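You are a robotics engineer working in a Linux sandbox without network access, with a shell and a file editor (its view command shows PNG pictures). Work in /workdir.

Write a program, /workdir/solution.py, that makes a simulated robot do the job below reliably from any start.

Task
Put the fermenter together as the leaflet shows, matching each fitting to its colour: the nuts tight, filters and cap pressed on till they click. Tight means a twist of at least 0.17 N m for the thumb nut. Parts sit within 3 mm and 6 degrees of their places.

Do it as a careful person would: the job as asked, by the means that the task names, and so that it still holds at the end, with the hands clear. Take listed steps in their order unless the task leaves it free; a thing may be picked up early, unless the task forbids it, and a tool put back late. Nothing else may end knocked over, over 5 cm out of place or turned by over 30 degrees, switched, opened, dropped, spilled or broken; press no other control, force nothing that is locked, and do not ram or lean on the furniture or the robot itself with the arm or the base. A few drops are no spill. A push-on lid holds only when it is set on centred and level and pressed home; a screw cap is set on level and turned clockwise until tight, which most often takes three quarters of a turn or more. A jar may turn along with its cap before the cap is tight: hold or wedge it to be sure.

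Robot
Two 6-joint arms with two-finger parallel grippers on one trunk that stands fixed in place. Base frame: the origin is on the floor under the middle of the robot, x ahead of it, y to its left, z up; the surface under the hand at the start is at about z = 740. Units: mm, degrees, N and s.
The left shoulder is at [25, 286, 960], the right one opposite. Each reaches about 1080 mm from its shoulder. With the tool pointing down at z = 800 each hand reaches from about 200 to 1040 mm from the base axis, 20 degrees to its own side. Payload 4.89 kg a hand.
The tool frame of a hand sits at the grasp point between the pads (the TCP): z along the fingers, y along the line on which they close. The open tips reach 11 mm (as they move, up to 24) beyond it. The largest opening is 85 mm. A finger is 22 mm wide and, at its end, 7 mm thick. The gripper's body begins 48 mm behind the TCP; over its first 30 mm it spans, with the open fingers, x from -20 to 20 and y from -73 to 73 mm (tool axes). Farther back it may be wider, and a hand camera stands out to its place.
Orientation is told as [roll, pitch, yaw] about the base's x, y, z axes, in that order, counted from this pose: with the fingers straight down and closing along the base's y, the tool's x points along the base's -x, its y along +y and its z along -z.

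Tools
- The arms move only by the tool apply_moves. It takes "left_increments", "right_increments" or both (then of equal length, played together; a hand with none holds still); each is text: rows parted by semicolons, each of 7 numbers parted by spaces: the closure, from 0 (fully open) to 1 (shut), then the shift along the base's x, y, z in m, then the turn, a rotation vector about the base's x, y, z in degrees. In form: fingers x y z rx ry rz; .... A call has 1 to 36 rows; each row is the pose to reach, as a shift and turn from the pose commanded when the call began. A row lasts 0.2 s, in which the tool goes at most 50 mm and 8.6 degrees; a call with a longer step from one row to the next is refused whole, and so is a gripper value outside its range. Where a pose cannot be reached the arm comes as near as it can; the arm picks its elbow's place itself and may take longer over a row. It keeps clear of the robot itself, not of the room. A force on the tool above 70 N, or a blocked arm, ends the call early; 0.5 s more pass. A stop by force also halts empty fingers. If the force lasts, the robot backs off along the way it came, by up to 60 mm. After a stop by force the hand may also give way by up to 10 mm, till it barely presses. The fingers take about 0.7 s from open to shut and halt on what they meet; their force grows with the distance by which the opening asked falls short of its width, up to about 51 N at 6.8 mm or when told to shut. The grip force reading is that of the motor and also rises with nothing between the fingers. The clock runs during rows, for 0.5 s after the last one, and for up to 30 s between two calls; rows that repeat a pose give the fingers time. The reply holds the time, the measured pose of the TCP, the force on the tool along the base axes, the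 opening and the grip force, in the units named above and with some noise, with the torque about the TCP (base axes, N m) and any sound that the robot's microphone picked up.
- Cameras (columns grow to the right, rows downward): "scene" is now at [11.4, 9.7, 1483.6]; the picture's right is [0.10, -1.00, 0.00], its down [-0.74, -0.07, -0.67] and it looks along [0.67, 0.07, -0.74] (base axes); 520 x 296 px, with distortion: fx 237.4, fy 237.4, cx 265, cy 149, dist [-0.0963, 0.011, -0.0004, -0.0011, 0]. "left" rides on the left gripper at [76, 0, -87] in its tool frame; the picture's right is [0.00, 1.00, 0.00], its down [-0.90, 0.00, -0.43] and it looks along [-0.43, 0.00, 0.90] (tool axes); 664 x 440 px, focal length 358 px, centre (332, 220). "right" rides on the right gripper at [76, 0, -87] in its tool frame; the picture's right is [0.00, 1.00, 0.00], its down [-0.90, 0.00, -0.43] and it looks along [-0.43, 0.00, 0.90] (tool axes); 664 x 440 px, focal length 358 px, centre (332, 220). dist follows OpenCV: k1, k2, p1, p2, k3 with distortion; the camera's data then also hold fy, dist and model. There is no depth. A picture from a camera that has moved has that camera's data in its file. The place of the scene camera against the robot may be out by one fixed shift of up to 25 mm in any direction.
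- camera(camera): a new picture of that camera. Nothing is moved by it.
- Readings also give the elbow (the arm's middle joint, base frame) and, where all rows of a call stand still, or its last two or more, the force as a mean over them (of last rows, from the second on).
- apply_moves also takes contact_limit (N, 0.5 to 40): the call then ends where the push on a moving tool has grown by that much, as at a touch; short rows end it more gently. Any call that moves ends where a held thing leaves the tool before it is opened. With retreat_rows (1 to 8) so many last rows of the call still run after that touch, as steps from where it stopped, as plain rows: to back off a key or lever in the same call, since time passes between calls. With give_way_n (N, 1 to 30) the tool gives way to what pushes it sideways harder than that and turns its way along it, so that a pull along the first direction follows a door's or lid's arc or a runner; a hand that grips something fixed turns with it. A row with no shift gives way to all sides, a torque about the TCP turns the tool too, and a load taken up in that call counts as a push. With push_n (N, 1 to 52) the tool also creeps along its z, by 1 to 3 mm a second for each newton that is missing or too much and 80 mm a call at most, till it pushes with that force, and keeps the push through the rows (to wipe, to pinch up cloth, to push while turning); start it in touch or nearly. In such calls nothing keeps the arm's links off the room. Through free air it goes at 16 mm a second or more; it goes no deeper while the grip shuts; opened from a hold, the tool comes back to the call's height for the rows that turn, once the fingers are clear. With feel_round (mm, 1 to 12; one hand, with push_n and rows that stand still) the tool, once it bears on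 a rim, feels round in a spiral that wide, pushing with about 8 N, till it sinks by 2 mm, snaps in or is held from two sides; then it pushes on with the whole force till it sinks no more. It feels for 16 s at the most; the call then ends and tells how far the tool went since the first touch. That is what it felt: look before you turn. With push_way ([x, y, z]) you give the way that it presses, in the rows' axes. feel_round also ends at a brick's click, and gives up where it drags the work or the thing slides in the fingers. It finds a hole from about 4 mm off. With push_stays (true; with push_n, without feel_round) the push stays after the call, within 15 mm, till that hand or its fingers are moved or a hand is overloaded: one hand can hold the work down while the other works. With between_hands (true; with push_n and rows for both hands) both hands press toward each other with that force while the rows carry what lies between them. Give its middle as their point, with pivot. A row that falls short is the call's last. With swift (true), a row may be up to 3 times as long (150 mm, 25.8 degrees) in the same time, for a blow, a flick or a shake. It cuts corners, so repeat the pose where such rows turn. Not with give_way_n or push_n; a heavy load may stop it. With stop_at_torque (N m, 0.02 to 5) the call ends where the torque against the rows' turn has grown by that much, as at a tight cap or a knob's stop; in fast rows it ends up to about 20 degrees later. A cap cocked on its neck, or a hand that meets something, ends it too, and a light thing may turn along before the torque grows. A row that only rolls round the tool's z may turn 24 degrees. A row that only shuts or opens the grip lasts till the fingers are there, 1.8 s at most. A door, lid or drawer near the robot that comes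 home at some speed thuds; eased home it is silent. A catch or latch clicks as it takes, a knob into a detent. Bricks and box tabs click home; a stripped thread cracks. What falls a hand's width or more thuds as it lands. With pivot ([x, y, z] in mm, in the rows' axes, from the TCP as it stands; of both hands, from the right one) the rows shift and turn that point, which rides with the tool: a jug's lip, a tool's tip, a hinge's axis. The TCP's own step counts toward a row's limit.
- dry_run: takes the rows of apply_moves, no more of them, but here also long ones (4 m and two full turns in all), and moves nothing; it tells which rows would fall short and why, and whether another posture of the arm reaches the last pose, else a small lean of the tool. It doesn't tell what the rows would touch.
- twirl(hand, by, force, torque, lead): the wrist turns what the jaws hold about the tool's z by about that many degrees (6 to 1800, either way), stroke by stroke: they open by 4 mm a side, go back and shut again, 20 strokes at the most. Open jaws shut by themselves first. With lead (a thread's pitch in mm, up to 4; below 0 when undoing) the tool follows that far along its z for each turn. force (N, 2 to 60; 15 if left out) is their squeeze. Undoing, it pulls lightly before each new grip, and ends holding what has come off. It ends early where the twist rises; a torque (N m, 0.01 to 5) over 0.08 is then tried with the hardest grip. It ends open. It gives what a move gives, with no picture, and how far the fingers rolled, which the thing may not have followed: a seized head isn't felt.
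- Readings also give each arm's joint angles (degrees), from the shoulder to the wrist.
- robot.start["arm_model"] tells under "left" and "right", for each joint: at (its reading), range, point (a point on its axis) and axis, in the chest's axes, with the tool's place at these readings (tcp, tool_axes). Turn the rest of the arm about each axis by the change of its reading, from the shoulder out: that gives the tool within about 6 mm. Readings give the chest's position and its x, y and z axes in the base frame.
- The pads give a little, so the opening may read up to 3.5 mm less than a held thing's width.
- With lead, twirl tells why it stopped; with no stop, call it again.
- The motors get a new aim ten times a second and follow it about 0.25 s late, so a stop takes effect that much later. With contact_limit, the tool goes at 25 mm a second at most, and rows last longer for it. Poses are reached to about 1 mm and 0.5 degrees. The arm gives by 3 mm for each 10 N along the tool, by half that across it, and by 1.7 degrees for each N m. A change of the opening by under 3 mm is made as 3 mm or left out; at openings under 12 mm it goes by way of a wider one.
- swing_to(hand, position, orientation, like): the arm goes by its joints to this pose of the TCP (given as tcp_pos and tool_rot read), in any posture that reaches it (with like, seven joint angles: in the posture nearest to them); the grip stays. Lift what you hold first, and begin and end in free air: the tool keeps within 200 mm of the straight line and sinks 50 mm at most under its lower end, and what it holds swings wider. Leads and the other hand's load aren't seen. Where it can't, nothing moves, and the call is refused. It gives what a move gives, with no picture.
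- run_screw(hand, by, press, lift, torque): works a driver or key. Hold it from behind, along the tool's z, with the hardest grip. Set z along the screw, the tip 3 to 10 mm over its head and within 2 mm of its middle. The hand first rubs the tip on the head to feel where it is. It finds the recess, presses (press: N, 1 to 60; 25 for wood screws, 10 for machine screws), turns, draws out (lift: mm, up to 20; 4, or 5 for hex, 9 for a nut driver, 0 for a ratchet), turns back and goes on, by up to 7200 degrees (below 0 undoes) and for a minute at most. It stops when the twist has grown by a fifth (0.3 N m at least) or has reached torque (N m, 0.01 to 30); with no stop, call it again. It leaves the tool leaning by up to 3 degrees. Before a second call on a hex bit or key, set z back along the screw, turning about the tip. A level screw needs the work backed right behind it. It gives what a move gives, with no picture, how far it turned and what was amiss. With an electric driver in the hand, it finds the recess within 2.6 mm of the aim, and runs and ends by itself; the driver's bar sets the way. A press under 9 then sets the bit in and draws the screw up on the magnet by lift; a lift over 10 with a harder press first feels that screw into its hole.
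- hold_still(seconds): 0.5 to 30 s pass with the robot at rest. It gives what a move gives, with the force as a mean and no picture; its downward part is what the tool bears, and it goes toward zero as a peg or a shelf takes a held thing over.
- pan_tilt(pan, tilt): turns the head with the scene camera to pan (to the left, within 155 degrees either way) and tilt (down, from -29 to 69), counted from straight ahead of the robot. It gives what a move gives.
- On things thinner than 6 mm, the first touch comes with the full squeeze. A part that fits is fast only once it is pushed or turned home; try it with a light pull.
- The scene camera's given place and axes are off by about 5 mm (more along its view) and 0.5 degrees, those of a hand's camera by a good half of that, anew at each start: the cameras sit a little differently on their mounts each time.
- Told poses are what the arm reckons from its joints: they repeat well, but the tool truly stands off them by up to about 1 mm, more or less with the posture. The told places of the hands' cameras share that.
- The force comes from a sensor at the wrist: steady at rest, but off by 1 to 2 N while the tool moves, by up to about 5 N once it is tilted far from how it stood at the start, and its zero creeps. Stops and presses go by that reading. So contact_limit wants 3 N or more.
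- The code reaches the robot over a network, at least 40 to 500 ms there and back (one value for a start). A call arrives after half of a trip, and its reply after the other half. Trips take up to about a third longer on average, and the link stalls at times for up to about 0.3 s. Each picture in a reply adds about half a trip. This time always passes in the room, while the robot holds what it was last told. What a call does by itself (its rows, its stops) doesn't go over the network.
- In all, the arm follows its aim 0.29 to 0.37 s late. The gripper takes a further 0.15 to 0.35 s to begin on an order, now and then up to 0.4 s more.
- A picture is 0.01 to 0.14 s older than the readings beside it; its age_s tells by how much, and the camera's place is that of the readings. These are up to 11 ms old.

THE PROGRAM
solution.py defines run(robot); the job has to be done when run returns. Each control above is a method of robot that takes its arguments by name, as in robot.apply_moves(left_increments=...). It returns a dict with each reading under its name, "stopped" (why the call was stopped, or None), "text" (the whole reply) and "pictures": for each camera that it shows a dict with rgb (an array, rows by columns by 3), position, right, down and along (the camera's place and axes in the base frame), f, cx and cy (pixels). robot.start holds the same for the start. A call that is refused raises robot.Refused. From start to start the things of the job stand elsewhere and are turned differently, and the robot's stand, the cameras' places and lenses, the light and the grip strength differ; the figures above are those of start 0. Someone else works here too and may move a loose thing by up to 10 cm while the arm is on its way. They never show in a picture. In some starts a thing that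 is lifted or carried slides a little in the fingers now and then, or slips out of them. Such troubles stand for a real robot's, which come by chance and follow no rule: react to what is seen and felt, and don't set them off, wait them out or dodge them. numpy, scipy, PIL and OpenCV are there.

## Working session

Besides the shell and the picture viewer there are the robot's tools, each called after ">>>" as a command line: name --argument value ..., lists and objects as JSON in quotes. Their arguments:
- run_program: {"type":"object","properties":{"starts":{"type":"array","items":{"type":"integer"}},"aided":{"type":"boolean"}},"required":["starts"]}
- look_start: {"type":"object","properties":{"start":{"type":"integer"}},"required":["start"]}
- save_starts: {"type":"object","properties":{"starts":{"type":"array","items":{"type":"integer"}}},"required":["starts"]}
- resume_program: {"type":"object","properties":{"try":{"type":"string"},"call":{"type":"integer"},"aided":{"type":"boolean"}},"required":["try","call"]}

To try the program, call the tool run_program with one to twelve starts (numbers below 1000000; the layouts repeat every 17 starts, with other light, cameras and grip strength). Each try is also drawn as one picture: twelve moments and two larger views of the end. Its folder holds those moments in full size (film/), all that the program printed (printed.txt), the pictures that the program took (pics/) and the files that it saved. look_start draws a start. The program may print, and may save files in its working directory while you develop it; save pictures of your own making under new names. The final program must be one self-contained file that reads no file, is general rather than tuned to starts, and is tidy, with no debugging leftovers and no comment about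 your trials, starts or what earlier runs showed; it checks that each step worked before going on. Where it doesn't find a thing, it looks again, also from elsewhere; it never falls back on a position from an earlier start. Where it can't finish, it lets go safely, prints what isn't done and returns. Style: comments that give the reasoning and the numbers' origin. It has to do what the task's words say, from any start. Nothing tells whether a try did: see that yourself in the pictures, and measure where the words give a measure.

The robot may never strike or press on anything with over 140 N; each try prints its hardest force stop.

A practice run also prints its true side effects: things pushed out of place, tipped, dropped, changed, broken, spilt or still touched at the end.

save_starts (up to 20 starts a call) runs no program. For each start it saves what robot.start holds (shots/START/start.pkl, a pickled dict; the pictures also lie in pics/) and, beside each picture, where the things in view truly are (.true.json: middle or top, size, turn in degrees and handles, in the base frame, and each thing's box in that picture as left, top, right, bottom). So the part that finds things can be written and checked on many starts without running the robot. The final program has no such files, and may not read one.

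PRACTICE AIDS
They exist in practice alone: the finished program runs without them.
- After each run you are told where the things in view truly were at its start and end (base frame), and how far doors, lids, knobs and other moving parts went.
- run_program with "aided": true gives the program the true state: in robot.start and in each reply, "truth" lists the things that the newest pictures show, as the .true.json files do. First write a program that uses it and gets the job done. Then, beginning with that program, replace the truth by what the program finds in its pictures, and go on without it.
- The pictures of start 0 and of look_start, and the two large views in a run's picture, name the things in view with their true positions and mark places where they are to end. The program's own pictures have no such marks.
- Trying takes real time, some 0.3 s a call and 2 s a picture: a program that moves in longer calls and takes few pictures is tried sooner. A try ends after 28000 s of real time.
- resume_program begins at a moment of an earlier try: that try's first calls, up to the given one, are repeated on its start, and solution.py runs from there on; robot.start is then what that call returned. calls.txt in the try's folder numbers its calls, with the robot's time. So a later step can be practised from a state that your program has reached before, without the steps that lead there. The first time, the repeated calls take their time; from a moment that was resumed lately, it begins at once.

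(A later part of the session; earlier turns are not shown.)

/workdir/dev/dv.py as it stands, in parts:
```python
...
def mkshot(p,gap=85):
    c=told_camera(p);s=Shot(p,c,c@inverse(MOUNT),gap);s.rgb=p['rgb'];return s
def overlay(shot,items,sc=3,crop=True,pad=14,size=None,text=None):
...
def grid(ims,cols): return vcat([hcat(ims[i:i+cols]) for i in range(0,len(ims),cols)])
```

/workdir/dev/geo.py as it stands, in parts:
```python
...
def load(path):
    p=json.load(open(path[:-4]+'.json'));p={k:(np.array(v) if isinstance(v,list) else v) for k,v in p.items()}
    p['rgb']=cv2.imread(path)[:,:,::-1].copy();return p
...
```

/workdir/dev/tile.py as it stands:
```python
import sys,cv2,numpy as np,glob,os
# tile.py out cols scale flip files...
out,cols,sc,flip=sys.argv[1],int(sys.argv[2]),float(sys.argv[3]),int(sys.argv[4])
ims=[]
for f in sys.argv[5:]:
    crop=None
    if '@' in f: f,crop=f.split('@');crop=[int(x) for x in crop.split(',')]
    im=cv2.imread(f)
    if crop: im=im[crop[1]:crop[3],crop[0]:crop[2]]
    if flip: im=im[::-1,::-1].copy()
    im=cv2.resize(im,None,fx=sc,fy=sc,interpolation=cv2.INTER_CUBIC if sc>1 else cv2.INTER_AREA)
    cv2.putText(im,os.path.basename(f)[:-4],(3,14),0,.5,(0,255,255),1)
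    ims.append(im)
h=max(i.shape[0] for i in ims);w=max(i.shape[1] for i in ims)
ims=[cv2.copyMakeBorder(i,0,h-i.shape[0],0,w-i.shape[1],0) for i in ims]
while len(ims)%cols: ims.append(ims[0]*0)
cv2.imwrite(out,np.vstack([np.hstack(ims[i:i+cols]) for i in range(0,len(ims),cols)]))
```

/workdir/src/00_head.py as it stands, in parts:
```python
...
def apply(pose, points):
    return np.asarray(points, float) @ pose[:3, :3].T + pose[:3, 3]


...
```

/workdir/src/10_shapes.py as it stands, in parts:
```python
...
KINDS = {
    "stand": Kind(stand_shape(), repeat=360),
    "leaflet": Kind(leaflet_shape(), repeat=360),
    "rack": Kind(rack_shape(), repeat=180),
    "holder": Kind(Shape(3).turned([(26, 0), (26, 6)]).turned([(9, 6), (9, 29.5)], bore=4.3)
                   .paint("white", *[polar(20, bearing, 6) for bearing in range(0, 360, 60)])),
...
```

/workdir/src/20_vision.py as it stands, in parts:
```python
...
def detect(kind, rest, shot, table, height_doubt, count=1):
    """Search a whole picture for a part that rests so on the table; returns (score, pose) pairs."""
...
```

```bash
cd /workdir
python3 dev/tile.py v/a.png 3 0.8 1 $(ls runs/007_start7/pics/*.png | tail -n 2) $(ls runs/007_start11/pics/*.png | tail -n 6 | head -4) $(ls runs/007_start14/pics/*.png | tail -n 5| head -3)
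cd dev; cat > t3.py <<'E'
from dv import *
NAMES={'fermenter stand':'stand','glass vessel':'vessel','baffle cage':'cage','stirrer motor':'motor','thumb nut':'nut'}
import collections
from multiprocessing import Pool
def one(f):
    tr=json.load(open(os.path.dirname(f)+'/../truth.json'));tz=tr[0]['foot_top_z'][0]
    s=mkshot(load(f));out=[]
    for n,k in KINDS.items():
        if n=='rack':continue
        t=time.time()
        r=detect(k,list(k.rests.values())[0],s,740,5,4 if n=='nut' else 1)
        for sc,p in r:
            c=apply(p,k.shape.middle);T=[np.array(x['centre']) for x in tr if NAMES.get(x['name'],x['name'])==n]
            out.append((n,sc,min([np.linalg.norm(c-x) for x in T]) if T else -1,c,f))
        out.append((n,None,time.time()-t,None,f))
    return out
if __name__=='__main__':
  fs=[f for r in sys.argv[1:] for f in sorted(glob.glob(f'../runs/{r}/pics/*.png'))[3:]]
  R=[x for o in Pool(2).map(one,fs) for x in o]
  for n in KINDS:
    r=[x for x in R if x[0]==n and x[1] is not None]
    if not r: continue
    print(n,'%.1fs'%np.mean([x[2] for x in R if x[0]==n and x[1] is None]),'OK',*['%.0f'%(x[1]*100) for x in r if 0<=x[2]<15],'| BAD',*sorted(['%.0f'%(x[1]*100) for x in r if x[2]>=15])[::-1][:12],*['%s:%.0f@%.0f,%.0f'%(x[4].split('start')[1][:2],x[1]*100,*x[3][:2]) for x in r if x[2]<0 and x[1]>.3])
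E
OMP_NUM_THREADS=1 python3 t3.py 007_start3 007_start11 007_start14
```

```text
stand 1.4s OK 73 79 57 75 72 76 74 82 82 83 35 78 50 62 68 | BAD 23 14
leaflet 0.7s OK | BAD 3/:34@742,78 3/:32@735,21 11:34@754,242 11:32@677,216 11:36@685,199 14:35@541,6
holder 0.1s OK | BAD 3/:78@610,37 3/:35@392,-511 3/:42@483,515 3/:38@985,196 3/:59@609,37 3/:85@610,39 3/:85@609,41 3/:87@611,37 11:56@556,189 11:42@420,-501 11:36@403,697 11:47@967,530 11:37@874,274 11:87@556,198 11:87@553,196 11:81@557,193 14:88@622,-182 14:32@713,410 14:52@620,-186 14:67@621,-181 14:87@619,-182 14:83@623,-184
vessel 0.1s OK 71 75 70 76 76 78 63 81 | BAD 50 41 40 40 39 38 37 35 34 34 34 27
cage 0.8s OK 63 73 77 69 | BAD 40 39 39 38 38 38 36 35 35 34 33 33
stirrer 1.3s OK 56 55 62 47 60 59 68 | BAD 49 47 47 46 45 45 45 44 43 43 41 39
gasket 0.0s OK 92 89 88 88 85 77 69 78 84 | BAD
head plate 0.6s OK 88 90 89 61 59 89 | BAD 10
nut 0.1s OK 81 74 86 85 83 86 78 82 80 79 93 90 85 84 77 94 92 86 89 89 87 89 89 87 93 89 88 88 89 83 79 76 71 86 81 90 87 28 86 87 85 89 86 86 | BAD 93 89 89 88 88 87 87 86 84 82 78 78
temperature probe 0.0s OK 59 71 73 72 68 | BAD 50 48 45 41 40 39 33 31 29 28 25 25
oxygen probe 0.0s OK 64 73 76 77 | BAD 34 33 31 28 26 25 22 22 21 21 20 19
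acidity probe 0.0s OK 59 85 75 69 76 65 | BAD 40 39 34 34 31 24 22 20 19
sampling pipe 0.0s OK 66 83 91 83 75 | BAD 40 37 31 26 20 18 18 15 14
exhaust cooler 0.0s OK 73 74 56 70 86 | BAD 38 30 18 18 16 16
air pipe 0.0s OK 60 69 78 89 71 | BAD 51 38 32 31 23 19 16
cap 0.0s OK | BAD 3/:85@544,47 3/:80@545,47 3/:41@483,512 3/:89@545,48 3/:79@545,46 3/:84@545,47 3/:81@544,46 11:51@372,712 11:87@848,-12 11:44@853,139 11:80@846,-2 14:54@716,413 14:83@703,-310 14:58@716,413 14:46@717,412 14:83@702,-313 14:85@701,-309 14:79@701,-309 14:83@705,-311
exhaust filter 0.1s OK | BAD 3/:51@691,26 3/:57@695,25 3/:58@693,25 3/:67@693,24 3/:46@694,25 3/:71@692,24 11:65@672,-62 11:50@672,-48 11:43@752,87 11:79@672,-54 11:62@668,-54 11:34@856,170 14:37@942,-150 14:68@696,-461 14:68@696,-455 14:59@695,-457
air filter 0.1s OK | BAD 3/:60@858,-276 3/:41@855,-265 3/:45@911,-178 3/:53@860,-276 11:78@671,56 11:72@671,69 11:69@668,53 11:69@670,63 11:61@667,64 11:76@671,59 14:66@731,-250 14:37@762,443 14:70@730,-249
motor 0.1s OK 79 44 66 82 79 81 | BAD 57 43 40 40 39 39 39 37 37 36 35 34
```

View /workdir/v/a.png

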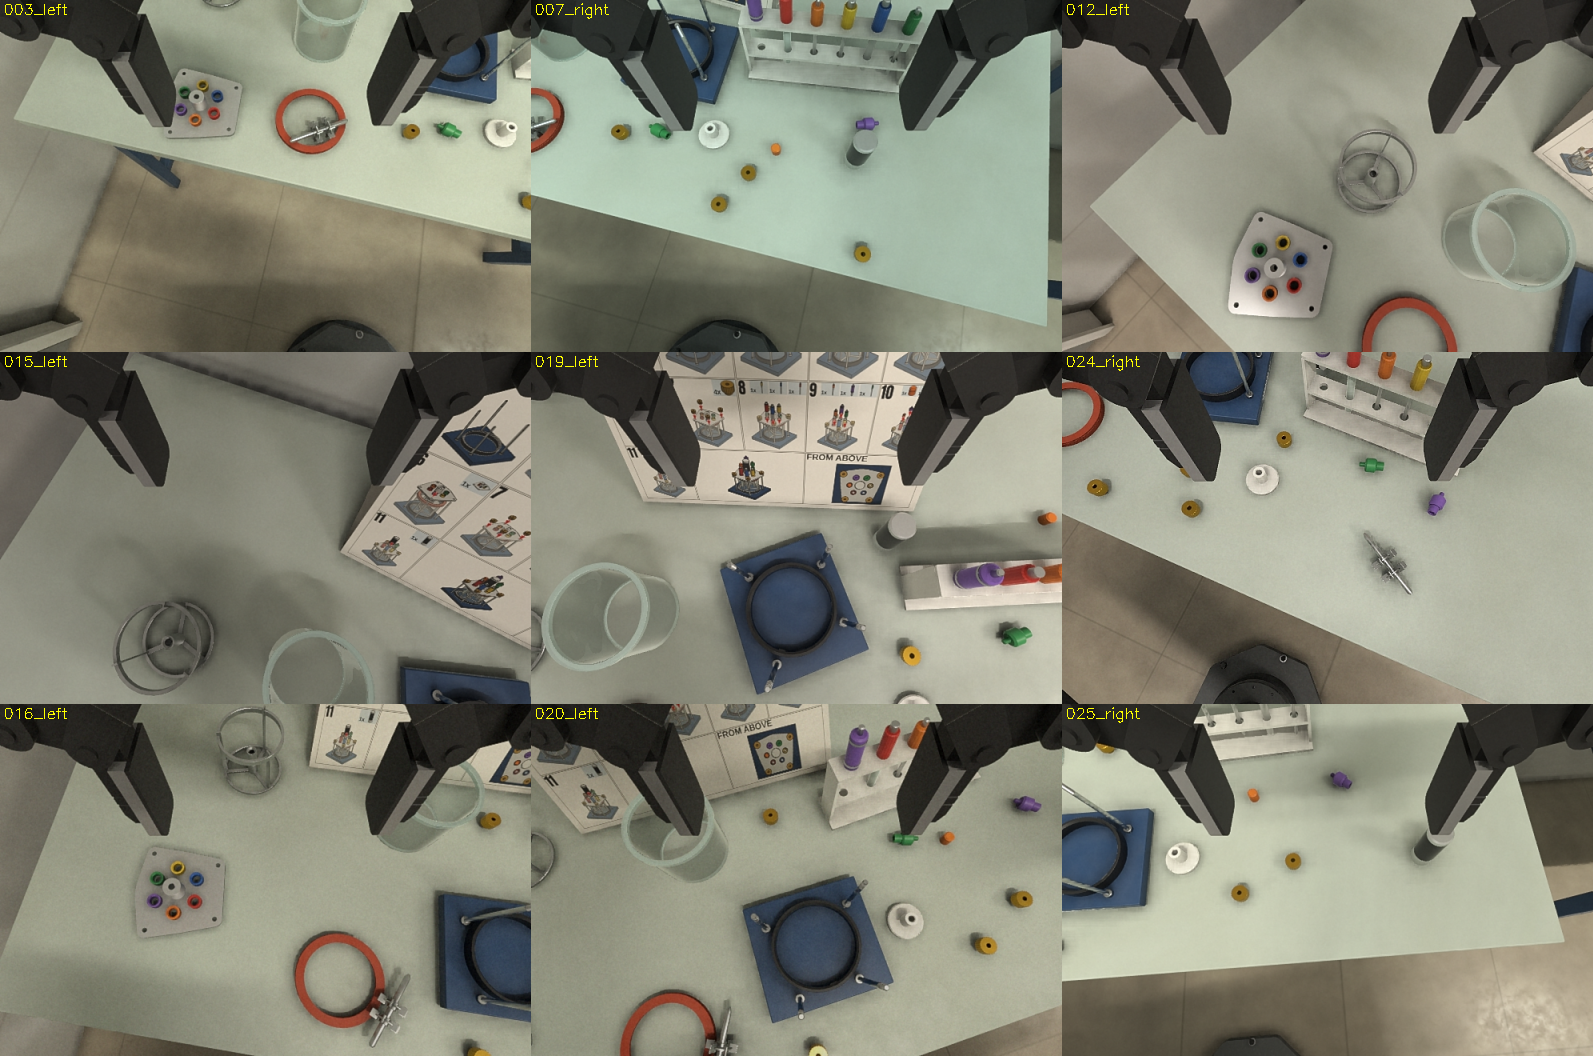

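```bash
cd /workdir && ls -la . src dev && cat src/00_head.py src/10_shapes.py
```

```text
.:
total 80
drwxr-xr-x  9 agent agent  4096 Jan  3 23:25 .
drwxr-xr-x 22 root  root   4096 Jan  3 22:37 ..
drwxr-xr-x  2 agent agent  4096 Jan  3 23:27 dev
drwxr-xr-x  2 agent agent  4096 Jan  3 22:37 pics
drwxr-xr-x 10 agent agent  4096 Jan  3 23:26 runs
drwxr-xr-x 25 agent agent  4096 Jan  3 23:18 shots
-rw-r--r--  1 agent agent 39525 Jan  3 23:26 solution.py
drwxr-xr-x  2 agent agent  4096 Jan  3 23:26 src
drwxr-xr-x  3 agent agent  4096 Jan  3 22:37 start0
drwxr-xr-x  2 agent agent  4096 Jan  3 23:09 v

dev:
total 48
drwxr-xr-x 2 agent agent 4096 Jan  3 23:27 .
drwxr-xr-x 9 agent agent 4096 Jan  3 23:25 ..
-rw-r--r-- 1 agent agent 1678 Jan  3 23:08 base0.py
-rw-r--r-- 1 agent agent 2433 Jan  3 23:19 boot.py
-rw-r--r-- 1 agent agent 1559 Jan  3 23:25 dv.py
-rw-r--r-- 1 agent agent 2046 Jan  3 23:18 geo.py
-rw-r--r-- 1 agent agent 1483 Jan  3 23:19 meas.py
-rw-r--r-- 1 agent agent 1176 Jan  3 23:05 mont.py
-rw-r--r-- 1 agent agent  912 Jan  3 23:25 t1.py
-rw-r--r-- 1 agent agent 2512 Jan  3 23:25 t2.py
-rw-r--r-- 1 agent agent 1319 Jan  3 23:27 t3.py
-rw-r--r-- 1 agent agent  837 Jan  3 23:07 tile.py

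src:
total 52
drwxr-xr-x 2 agent agent  4096 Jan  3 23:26 .
drwxr-xr-x 9 agent agent  4096 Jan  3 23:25 ..
-rw-r--r-- 1 agent agent  2730 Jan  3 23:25 00_head.py
-rw-r--r-- 1 agent agent 12057 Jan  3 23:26 10_shapes.py
-rw-r--r-- 1 agent agent 14206 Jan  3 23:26 20_vision.py
-rw-r--r-- 1 agent agent  9683 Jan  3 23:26 30_arm.py
"""Put the bench fermenter together as its leaflet shows.

Order (leaflet steps 2 to 11): vessel, baffle cage, stirrer, gasket, head plate, four thumb
nuts, three probes, two pipes and the cooler, cap and two filters, motor.

Every part is handled alike.  Its wire model is fitted to the edges in the hand cameras'
pictures; an arm and a grasp are chosen that reach, and keep clear, at both ends of the way; the
part is measured again between the fingers, set down by feel, and looked at in its place.

Units are mm, degrees and N.  A pose is a 4 x 4 matrix in the base frame.  The parts' sizes are
read off pictures of the kit; those of the hand come from the robot's description.
"""
import itertools
from functools import cached_property, lru_cache

import cv2
import numpy as np
from scipy.optimize import least_squares
from scipy.spatial.transform import Rotation

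UP = np.array([0.0, 0.0, 1.0])
FINGERS_DOWN = np.diag([-1.0, 1.0, -1.0])       # the tool's axes at orientation [0, 0, 0]


class Setback(Exception):
    """A step did not work out; the message says what was seen or felt."""


# ---------------------------------------------------------------------------------- geometry

def pose_at(place=(0, 0, 0), axes=None):
    pose = np.eye(4)
    pose[:3, 3] = place
    if axes is not None:
        pose[:3, :3] = axes
    return pose


def turn(yaw=0.0, pitch=0.0, roll=0.0):
    return Rotation.from_euler("xyz", [roll, pitch, yaw], degrees=True).as_matrix()


def shifted(pose, by):
    return pose_at(pose[:3, 3] + by, pose[:3, :3])


def apply(pose, points):
    return np.asarray(points, float) @ pose[:3, :3].T + pose[:3, 3]


def inverse(pose):
    return pose_at(-pose[:3, 3] @ pose[:3, :3], pose[:3, :3].T)


def nudges(steps):
    """Poses from rows of (shift, rotation vector)."""
    steps = np.atleast_2d(steps)
    poses = np.tile(np.eye(4), (len(steps), 1, 1))
    poses[:, :3, :3] = Rotation.from_rotvec(steps[:, 3:], degrees=True).as_matrix()
    poses[:, :3, 3] = steps[:, :3]
    return poses


def turn_between(start, end):
    return Rotation.from_matrix(end[:3, :3] @ start[:3, :3].T).as_rotvec(degrees=True)


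def distance(first, second):
    return float(np.linalg.norm(first[:3, 3] - second[:3, 3]))


def angle(first, second):
    return float(np.degrees(np.arccos(np.clip(first @ second, -1, 1))))


def heading(vector):
    return float(np.degrees(np.arctan2(vector[1], vector[0])))


def polar(radius, bearing, z=0.0):
    return np.array([radius * np.cos(np.radians(bearing)), radius * np.sin(np.radians(bearing)), z])


def wrap(degrees):
    return (degrees + 180) % 360 - 180


def unit(vectors):
    return vectors / np.maximum(np.linalg.norm(vectors, axis=-1, keepdims=True), 1e-9)


# ------------------------------------------------------------------------------------ shapes

class Shape:
    """A wire model: turned bodies along z, straight edges, and spots of known colour."""

    def __init__(self, spacing, see_through=False):
        self.spacing = spacing          # between the points at which edges are sampled
        self.see_through = see_through
        self.cones = []                 # x, y, z0, r0, z1, r1, bore
        self.bulk = []                  # more such cones that are obstacles only
        self.blocks = []                # x, y, half length, half width, top: obstacles only
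        self.spots = []                 # point, colour
        self.points = np.zeros((0, 3))
        self.tangents = np.zeros((0, 3))

    def _add(self, points, tangents):
        self.points = np.vstack([self.points, points])
        self.tangents = np.vstack([self.tangents, np.broadcast_to(tangents, points.shape)])

    def ring(self, radius, z, at=(0, 0)):
        count = max(10, int(2 * np.pi * radius / self.spacing))
        out = np.array([polar(1, 360 * k / count) for k in range(count)])
        self._add(radius * out + [at[0], at[1], z], np.cross(UP, out))
        return self

    def turned(self, profile, at=(0, 0), bore=0.0, rings=True):
        """A body with this (radius, z) outline, listed upwards."""
        for (r0, z0), (r1, z1) in zip(profile, profile[1:]):
            if z1 > z0:
                self.cones.append((at[0], at[1], z0, r0, z1, r1, bore))
        for radius, z in profile if rings else ():
            self.ring(radius, z, at)
        if bore and rings:
            self.ring(bore, profile[-1][1], at)
        return self

    def line(self, *corners):
        for start, end in zip(np.array(corners, float), np.array(corners[1:], float)):
            self._add(self._between(start, end), unit(end - start))
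        return self

    def paint(self, colour, *points):
        self.spots += [(np.array(point, float), colour) for point in points]
        return self

    def _between(self, start, end):
        count = max(1, round(np.linalg.norm(end - start) / self.spacing))
        return start + np.outer((np.arange(count) + 0.5) / count, end - start)

    @cached_property
    def middle(self):
        heights = np.r_[self.points[:, 2], [cone[k] for cone in self.cones for k in (2, 4)]]
        return UP * (heights.min() + heights.max()) / 2

    @cached_property
    def radius(self):
        return float(np.linalg.norm(self.points[:, :2], axis=1).max())

    def hides(self, points, eye):
        """Which points have one of the bodies between them and the eye (all in own axes)."""
        if self.see_through or not self.cones:
            return np.zeros(len(points), bool)
        x, y, z0, r0, z1, r1, bore = np.array(self.cones).T[:, :, None]
        ray = eye - points
        rise = np.where(np.abs(ray[:, 2]) < 1e-6, 1e-6, ray[:, 2])
        skin = 0.15                     # bodies are shrunk so that they don't hide their own rims
        ends = np.clip([(z0 + skin - points[:, 2]) / rise, (z1 - skin - points[:, 2]) / rise], 0, 1)
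        enter, leave = ends.min(0), ends.max(0)
        px, py = points[:, 0] - x, points[:, 1] - y
        nearest = -(px * ray[:, 0] + py * ray[:, 1]) / (ray[:, 0] ** 2 + ray[:, 1] ** 2 + 1e-9)
        along = np.array([enter, np.clip(nearest, enter, leave), leave])
        radial = np.hypot(px + along * ray[:, 0], py + along * ray[:, 1])
        outer = r0 + (r1 - r0) * (points[:, 2] + along * rise - z0) / (z1 - z0)
        return ((leave > enter) & (radial < outer - skin).any(0)
                & (radial.max(0) > bore + skin)).any(0)

    def edges(self, eye):
        """Points and tangents of the creases and outlines that show from the eye (own axes)."""
        points, tangents = [self.points], [self.tangents]
        for x, y, z0, r0, z1, r1, _ in self.cones:
            away = eye[:2] - (x, y)
            cosine = (r0 + (r1 - r0) * (eye[2] - z0) / (z1 - z0)) / max(np.hypot(*away), 1e-6)
            for side in (1, -1) if abs(cosine) < 1 else ():
                bearing = heading(away) + side * np.degrees(np.arccos(cosine))
                low, high = polar(r0, bearing, z0), polar(r1, bearing, z1)
                points.append(self._between(low, high) + (x, y, 0))
                tangents.append(np.broadcast_to(unit(high - low), points[-1].shape))
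        points, tangents = np.vstack(points), np.vstack(tangents)
        shown = ~self.hides(points, eye)
        return points[shown], tangents[shown]


# The stand's axes: origin on the table under the vessel's seat, y towards the wide pair of rods.
RODS = [polar(72, bearing)[:2] for bearing in (35, 235, 145, 305)]      # listed crosswise
ROD_TOP = 142.0
PORTS = {colour: polar(34, 60 * k)[:2]
         for k, colour in enumerate(("yellow", "green", "purple", "orange", "red", "blue"))}
PORT_HEIGHT = 16.0      # above the head plate's underside
RACK_TOP = 114.0        # the fittings hang in the rack by their shoulders


def stand_shape():
    shape = Shape(5).turned([(60, 18), (60, 35)], bore=54, rings=False).ring(60, 35)
    shape.line((-85, -78, 18), (85, -78, 18), (85, 78, 18), (-85, 78, 18), (-85, -78, 18))
    for rod in RODS:
        shape.turned([(3, 24.5), (3, ROD_TOP)], rod, rings=False).ring(6, 24.5, rod)
    shape.blocks.append((0, 0, 85, 78, 18))
    return shape.paint("navy", *[(x, y, 18) for x in (-75, 75) for y in (-68, -25, 10, 68)])


def plate_shape():
    shape = Shape(3).turned([(13, 6), (13, 32)], rings=False).ring(13, 32).ring(4.6, 32)
    shape.cones.append((0, 0, 0, 62, 6, 62, 0))
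    for colour, port in PORTS.items():
        shape.turned([(10, 6), (10, PORT_HEIGHT)], port, bore=7.8, rings=False)
        shape.ring(10, 6.5, port).ring(10, PORT_HEIGHT, port).ring(6.2, 14.8, port)
        shape.paint(colour, *[polar(8.3, bearing, PORT_HEIGHT) + (*port, 0) for bearing in (0, 180)])
    for rod in RODS:
        shape.ring(3.5, 6, rod)
    shape.line((-41, -70, 6), (41, -70, 6))
    for side in (1, -1):
        shape.line((side * 52.1, -60.9, 6), (side * 69.8, 39.4, 6))
        shape.line((side * 61, 52.1, 6), (side * 11, 62, 6))
    shape.blocks += [(0, 25, 70, 28, 6), (0, -35, 58, 35, 6)]
    return shape


def cage_shape():
    shape = Shape(4).turned([(48.5, 77), (48.5, 85)], bore=44.8).ring(44.8, 77)
    shape.turned([(49, 0), (49, 6)], bore=44.8, rings=False).ring(49, 6).ring(44.8, 6)
    shape.turned([(7.5, 6), (7.5, 49)], bore=6.2, rings=False).ring(7.5, 49).ring(4.1, 47)
    for bearing in (0, 120, 240):
        shape.line(polar(42, bearing, 6), polar(42, bearing, 90), polar(49, bearing, 90))
        shape.blocks.append((*polar(45.5, bearing)[:2], 2.5, 2.5, 90))
        for side in (90, -90):
            edge = polar(3, bearing + side, 4)
            shape.line(polar(9, bearing) + edge, polar(42, bearing) + edge)
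    return shape


def stirrer_shape():
    """From the blunt foot upwards; two six-bladed wheels, the longer end of the shaft on top."""
    shape = Shape(2).turned([(1.5, 0), (4, 4), (4, 99), (1, 106)], rings=False)
    for z in (37, 59):
        for bearing in range(30, 360, 60):
            shape.line(polar(10, bearing, z - 5), polar(20, bearing, z - 5),
                       polar(20, bearing, z + 5), polar(10, bearing, z + 5))
        shape.cones += [(0, 0, z - 1, 13.5, z + 1, 13.5, 0), (0, 0, z - 5, 6, z + 5, 6, 0)]
        shape.bulk.append((0, 0, z - 5, 20, z + 5, 20, 0))
    return shape


def filter_shape(colour):
    shape = Shape(1.5).turned([(7, 0), (7, 11), (9, 11), (11, 13.5), (11, 27), (8, 29.5),
                               (3.5, 29.5), (3.5, 38)], rings=False)
    shape.ring(7, 0).ring(9, 11).ring(8, 29.5).ring(3.5, 38)
    return shape.paint(colour, (0, 0, 21), (0, 0, 4), (0, 7, 21), (0, -7, 21), (0, 0, 34))


def leaflet_shape():
    """The A3 board leans back by 30 degrees; its frames and blue top view mark it."""
    def at(across, up):
        return across, up * 0.5, 4 + up * 0.866

    shape = Shape(14).line(at(-210, 0), at(210, 0), at(210, 300), at(-210, 300), at(-210, 0))
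    shape.line(at(84, 12), at(158, 12), at(158, 80), at(84, 80), at(84, 12))
    for up in (95, 183):
        shape.line(at(-200, up), at(200, up))
    for across, foot in ((-120, 7), (-40, 95), (40, 7), (120, 95)):
        shape.line(at(across, foot), at(across, 271))
    shape.blocks += [(0, 150, 212, 150 - up * 0.5, 4 + (up + 20) * 0.866) for up in range(0, 300, 20)]
    return shape.paint("navy", at(89, 35), at(153, 35), at(89, 18), at(153, 18))


def rack_shape():
    shape = Shape(10).line((-135, -18, RACK_TOP), (135, -18, RACK_TOP))
    shape.blocks += [(0, 0, 136, 19, RACK_TOP), (0, 0, 136, 32, 7)]
    return shape


class Kind:
    """What a part looks like and how it can come to rest on the table."""

    def __init__(self, shape, upright=0.0, lying=None, repeat=0, head=None):
        self.shape = shape
        self.head = head or shape       # what shows of it while its stem is in a hole
        self.repeat = repeat            # the turn after which it looks the same; 0 if round
        self.rests = {}
        if upright is not None:
            self.rests["upright"] = pose_at(UP * upright)
        if lying is not None:
            self.rests["lying"] = pose_at(UP * lying, turn(pitch=90)) @ pose_at(-shape.middle)

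    def looks(self, pose):
        """The model of what shows of it when it rests in this pose."""
        return self.head if pose[2, 2] > 0.9 else self.shape


def fitting(colour, length, stem, body, height, nub):
    """A probe or pipe, from its shoulder: stem below, coloured body and metal nub above."""
    def head():
        shape = Shape(2).turned([(body, 0), (body, height - 1.5)])
        shape.turned([(nub, height), (nub, height + 9.5)])
        return shape.paint(colour, *[(0, 0, share * height) for share in (0.4, 0.25, 0.55)],
                           *[polar(body - 1.5, bearing, height - 1) for bearing in (0, 90, 180, 270)])

    neck = [(stem, -25), (6, -19)] if stem < 6 else []
    whole = head().turned([(stem / 3, -length), (stem, 5 - length), *neck, (6, 0)], rings=False)
    return Kind(whole, upright=RACK_TOP, lying=body, head=head())


KINDS = {
    "stand": Kind(stand_shape(), repeat=360),
    "leaflet": Kind(leaflet_shape(), repeat=360),
    "rack": Kind(rack_shape(), repeat=180),
    "holder": Kind(Shape(3).turned([(26, 0), (26, 6)]).turned([(9, 6), (9, 29.5)], bore=4.3)
                   .paint("white", *[polar(20, bearing, 6) for bearing in range(0, 360, 60)])),
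    "vessel": Kind(Shape(5, see_through=True).turned([(53, 0), (53, 95), (57, 95), (57, 100)], bore=50, rings=False)
                   .ring(57, 100).ring(50, 100).ring(53, 0)),
    "cage": Kind(cage_shape(), repeat=120),
    "stirrer": Kind(stirrer_shape(), upright=None, lying=17.6),
    "gasket": Kind(Shape(5).turned([(61, 0), (61, 10)], bore=48)
                   .paint("red", *[polar(55, bearing, 10) for bearing in range(0, 360, 45)])),
    "head plate": Kind(plate_shape(), repeat=360),
    "nut": Kind(Shape(1.5).turned([(7.5, 0), (7.5, 6)], rings=False).turned([(12, 6), (12, 18)]).ring(3.3, 18)
                .paint("brass", *[polar(8, bearing, 18) for bearing in range(0, 360, 60)])),
    "temperature probe": fitting("yellow", 92, 3, 9, 34, 5),
    "oxygen probe": fitting("blue", 96, 6, 9, 40, 5),
    "acidity probe": fitting("red", 96, 6, 9, 40, 5),
    "sampling pipe": fitting("orange", 84, 3, 9, 30, 3.5),
    "exhaust cooler": fitting("purple", 28, 6, 10, 52, 3.5),
    "air pipe": fitting("green", 104, 3, 9, 30, 3.5),
    "cap": Kind(Shape(1.2).turned([(8, 0), (8, 16), (6, 18)])
                .paint("orange", (0, 0, 9), *[polar(4, bearing, 16) for bearing in (0, 120, 240)])),
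    "exhaust filter": Kind(filter_shape("purple"), upright=None, lying=11),
    "air filter": Kind(filter_shape("green"), upright=None, lying=11),
    "motor": Kind(Shape(3).turned([(17, 0), (17, 20), (17, 78), (17, 84), (15, 86)])
                  .paint("black", (0, 0, 30), (0, 0, 40))),
}
```

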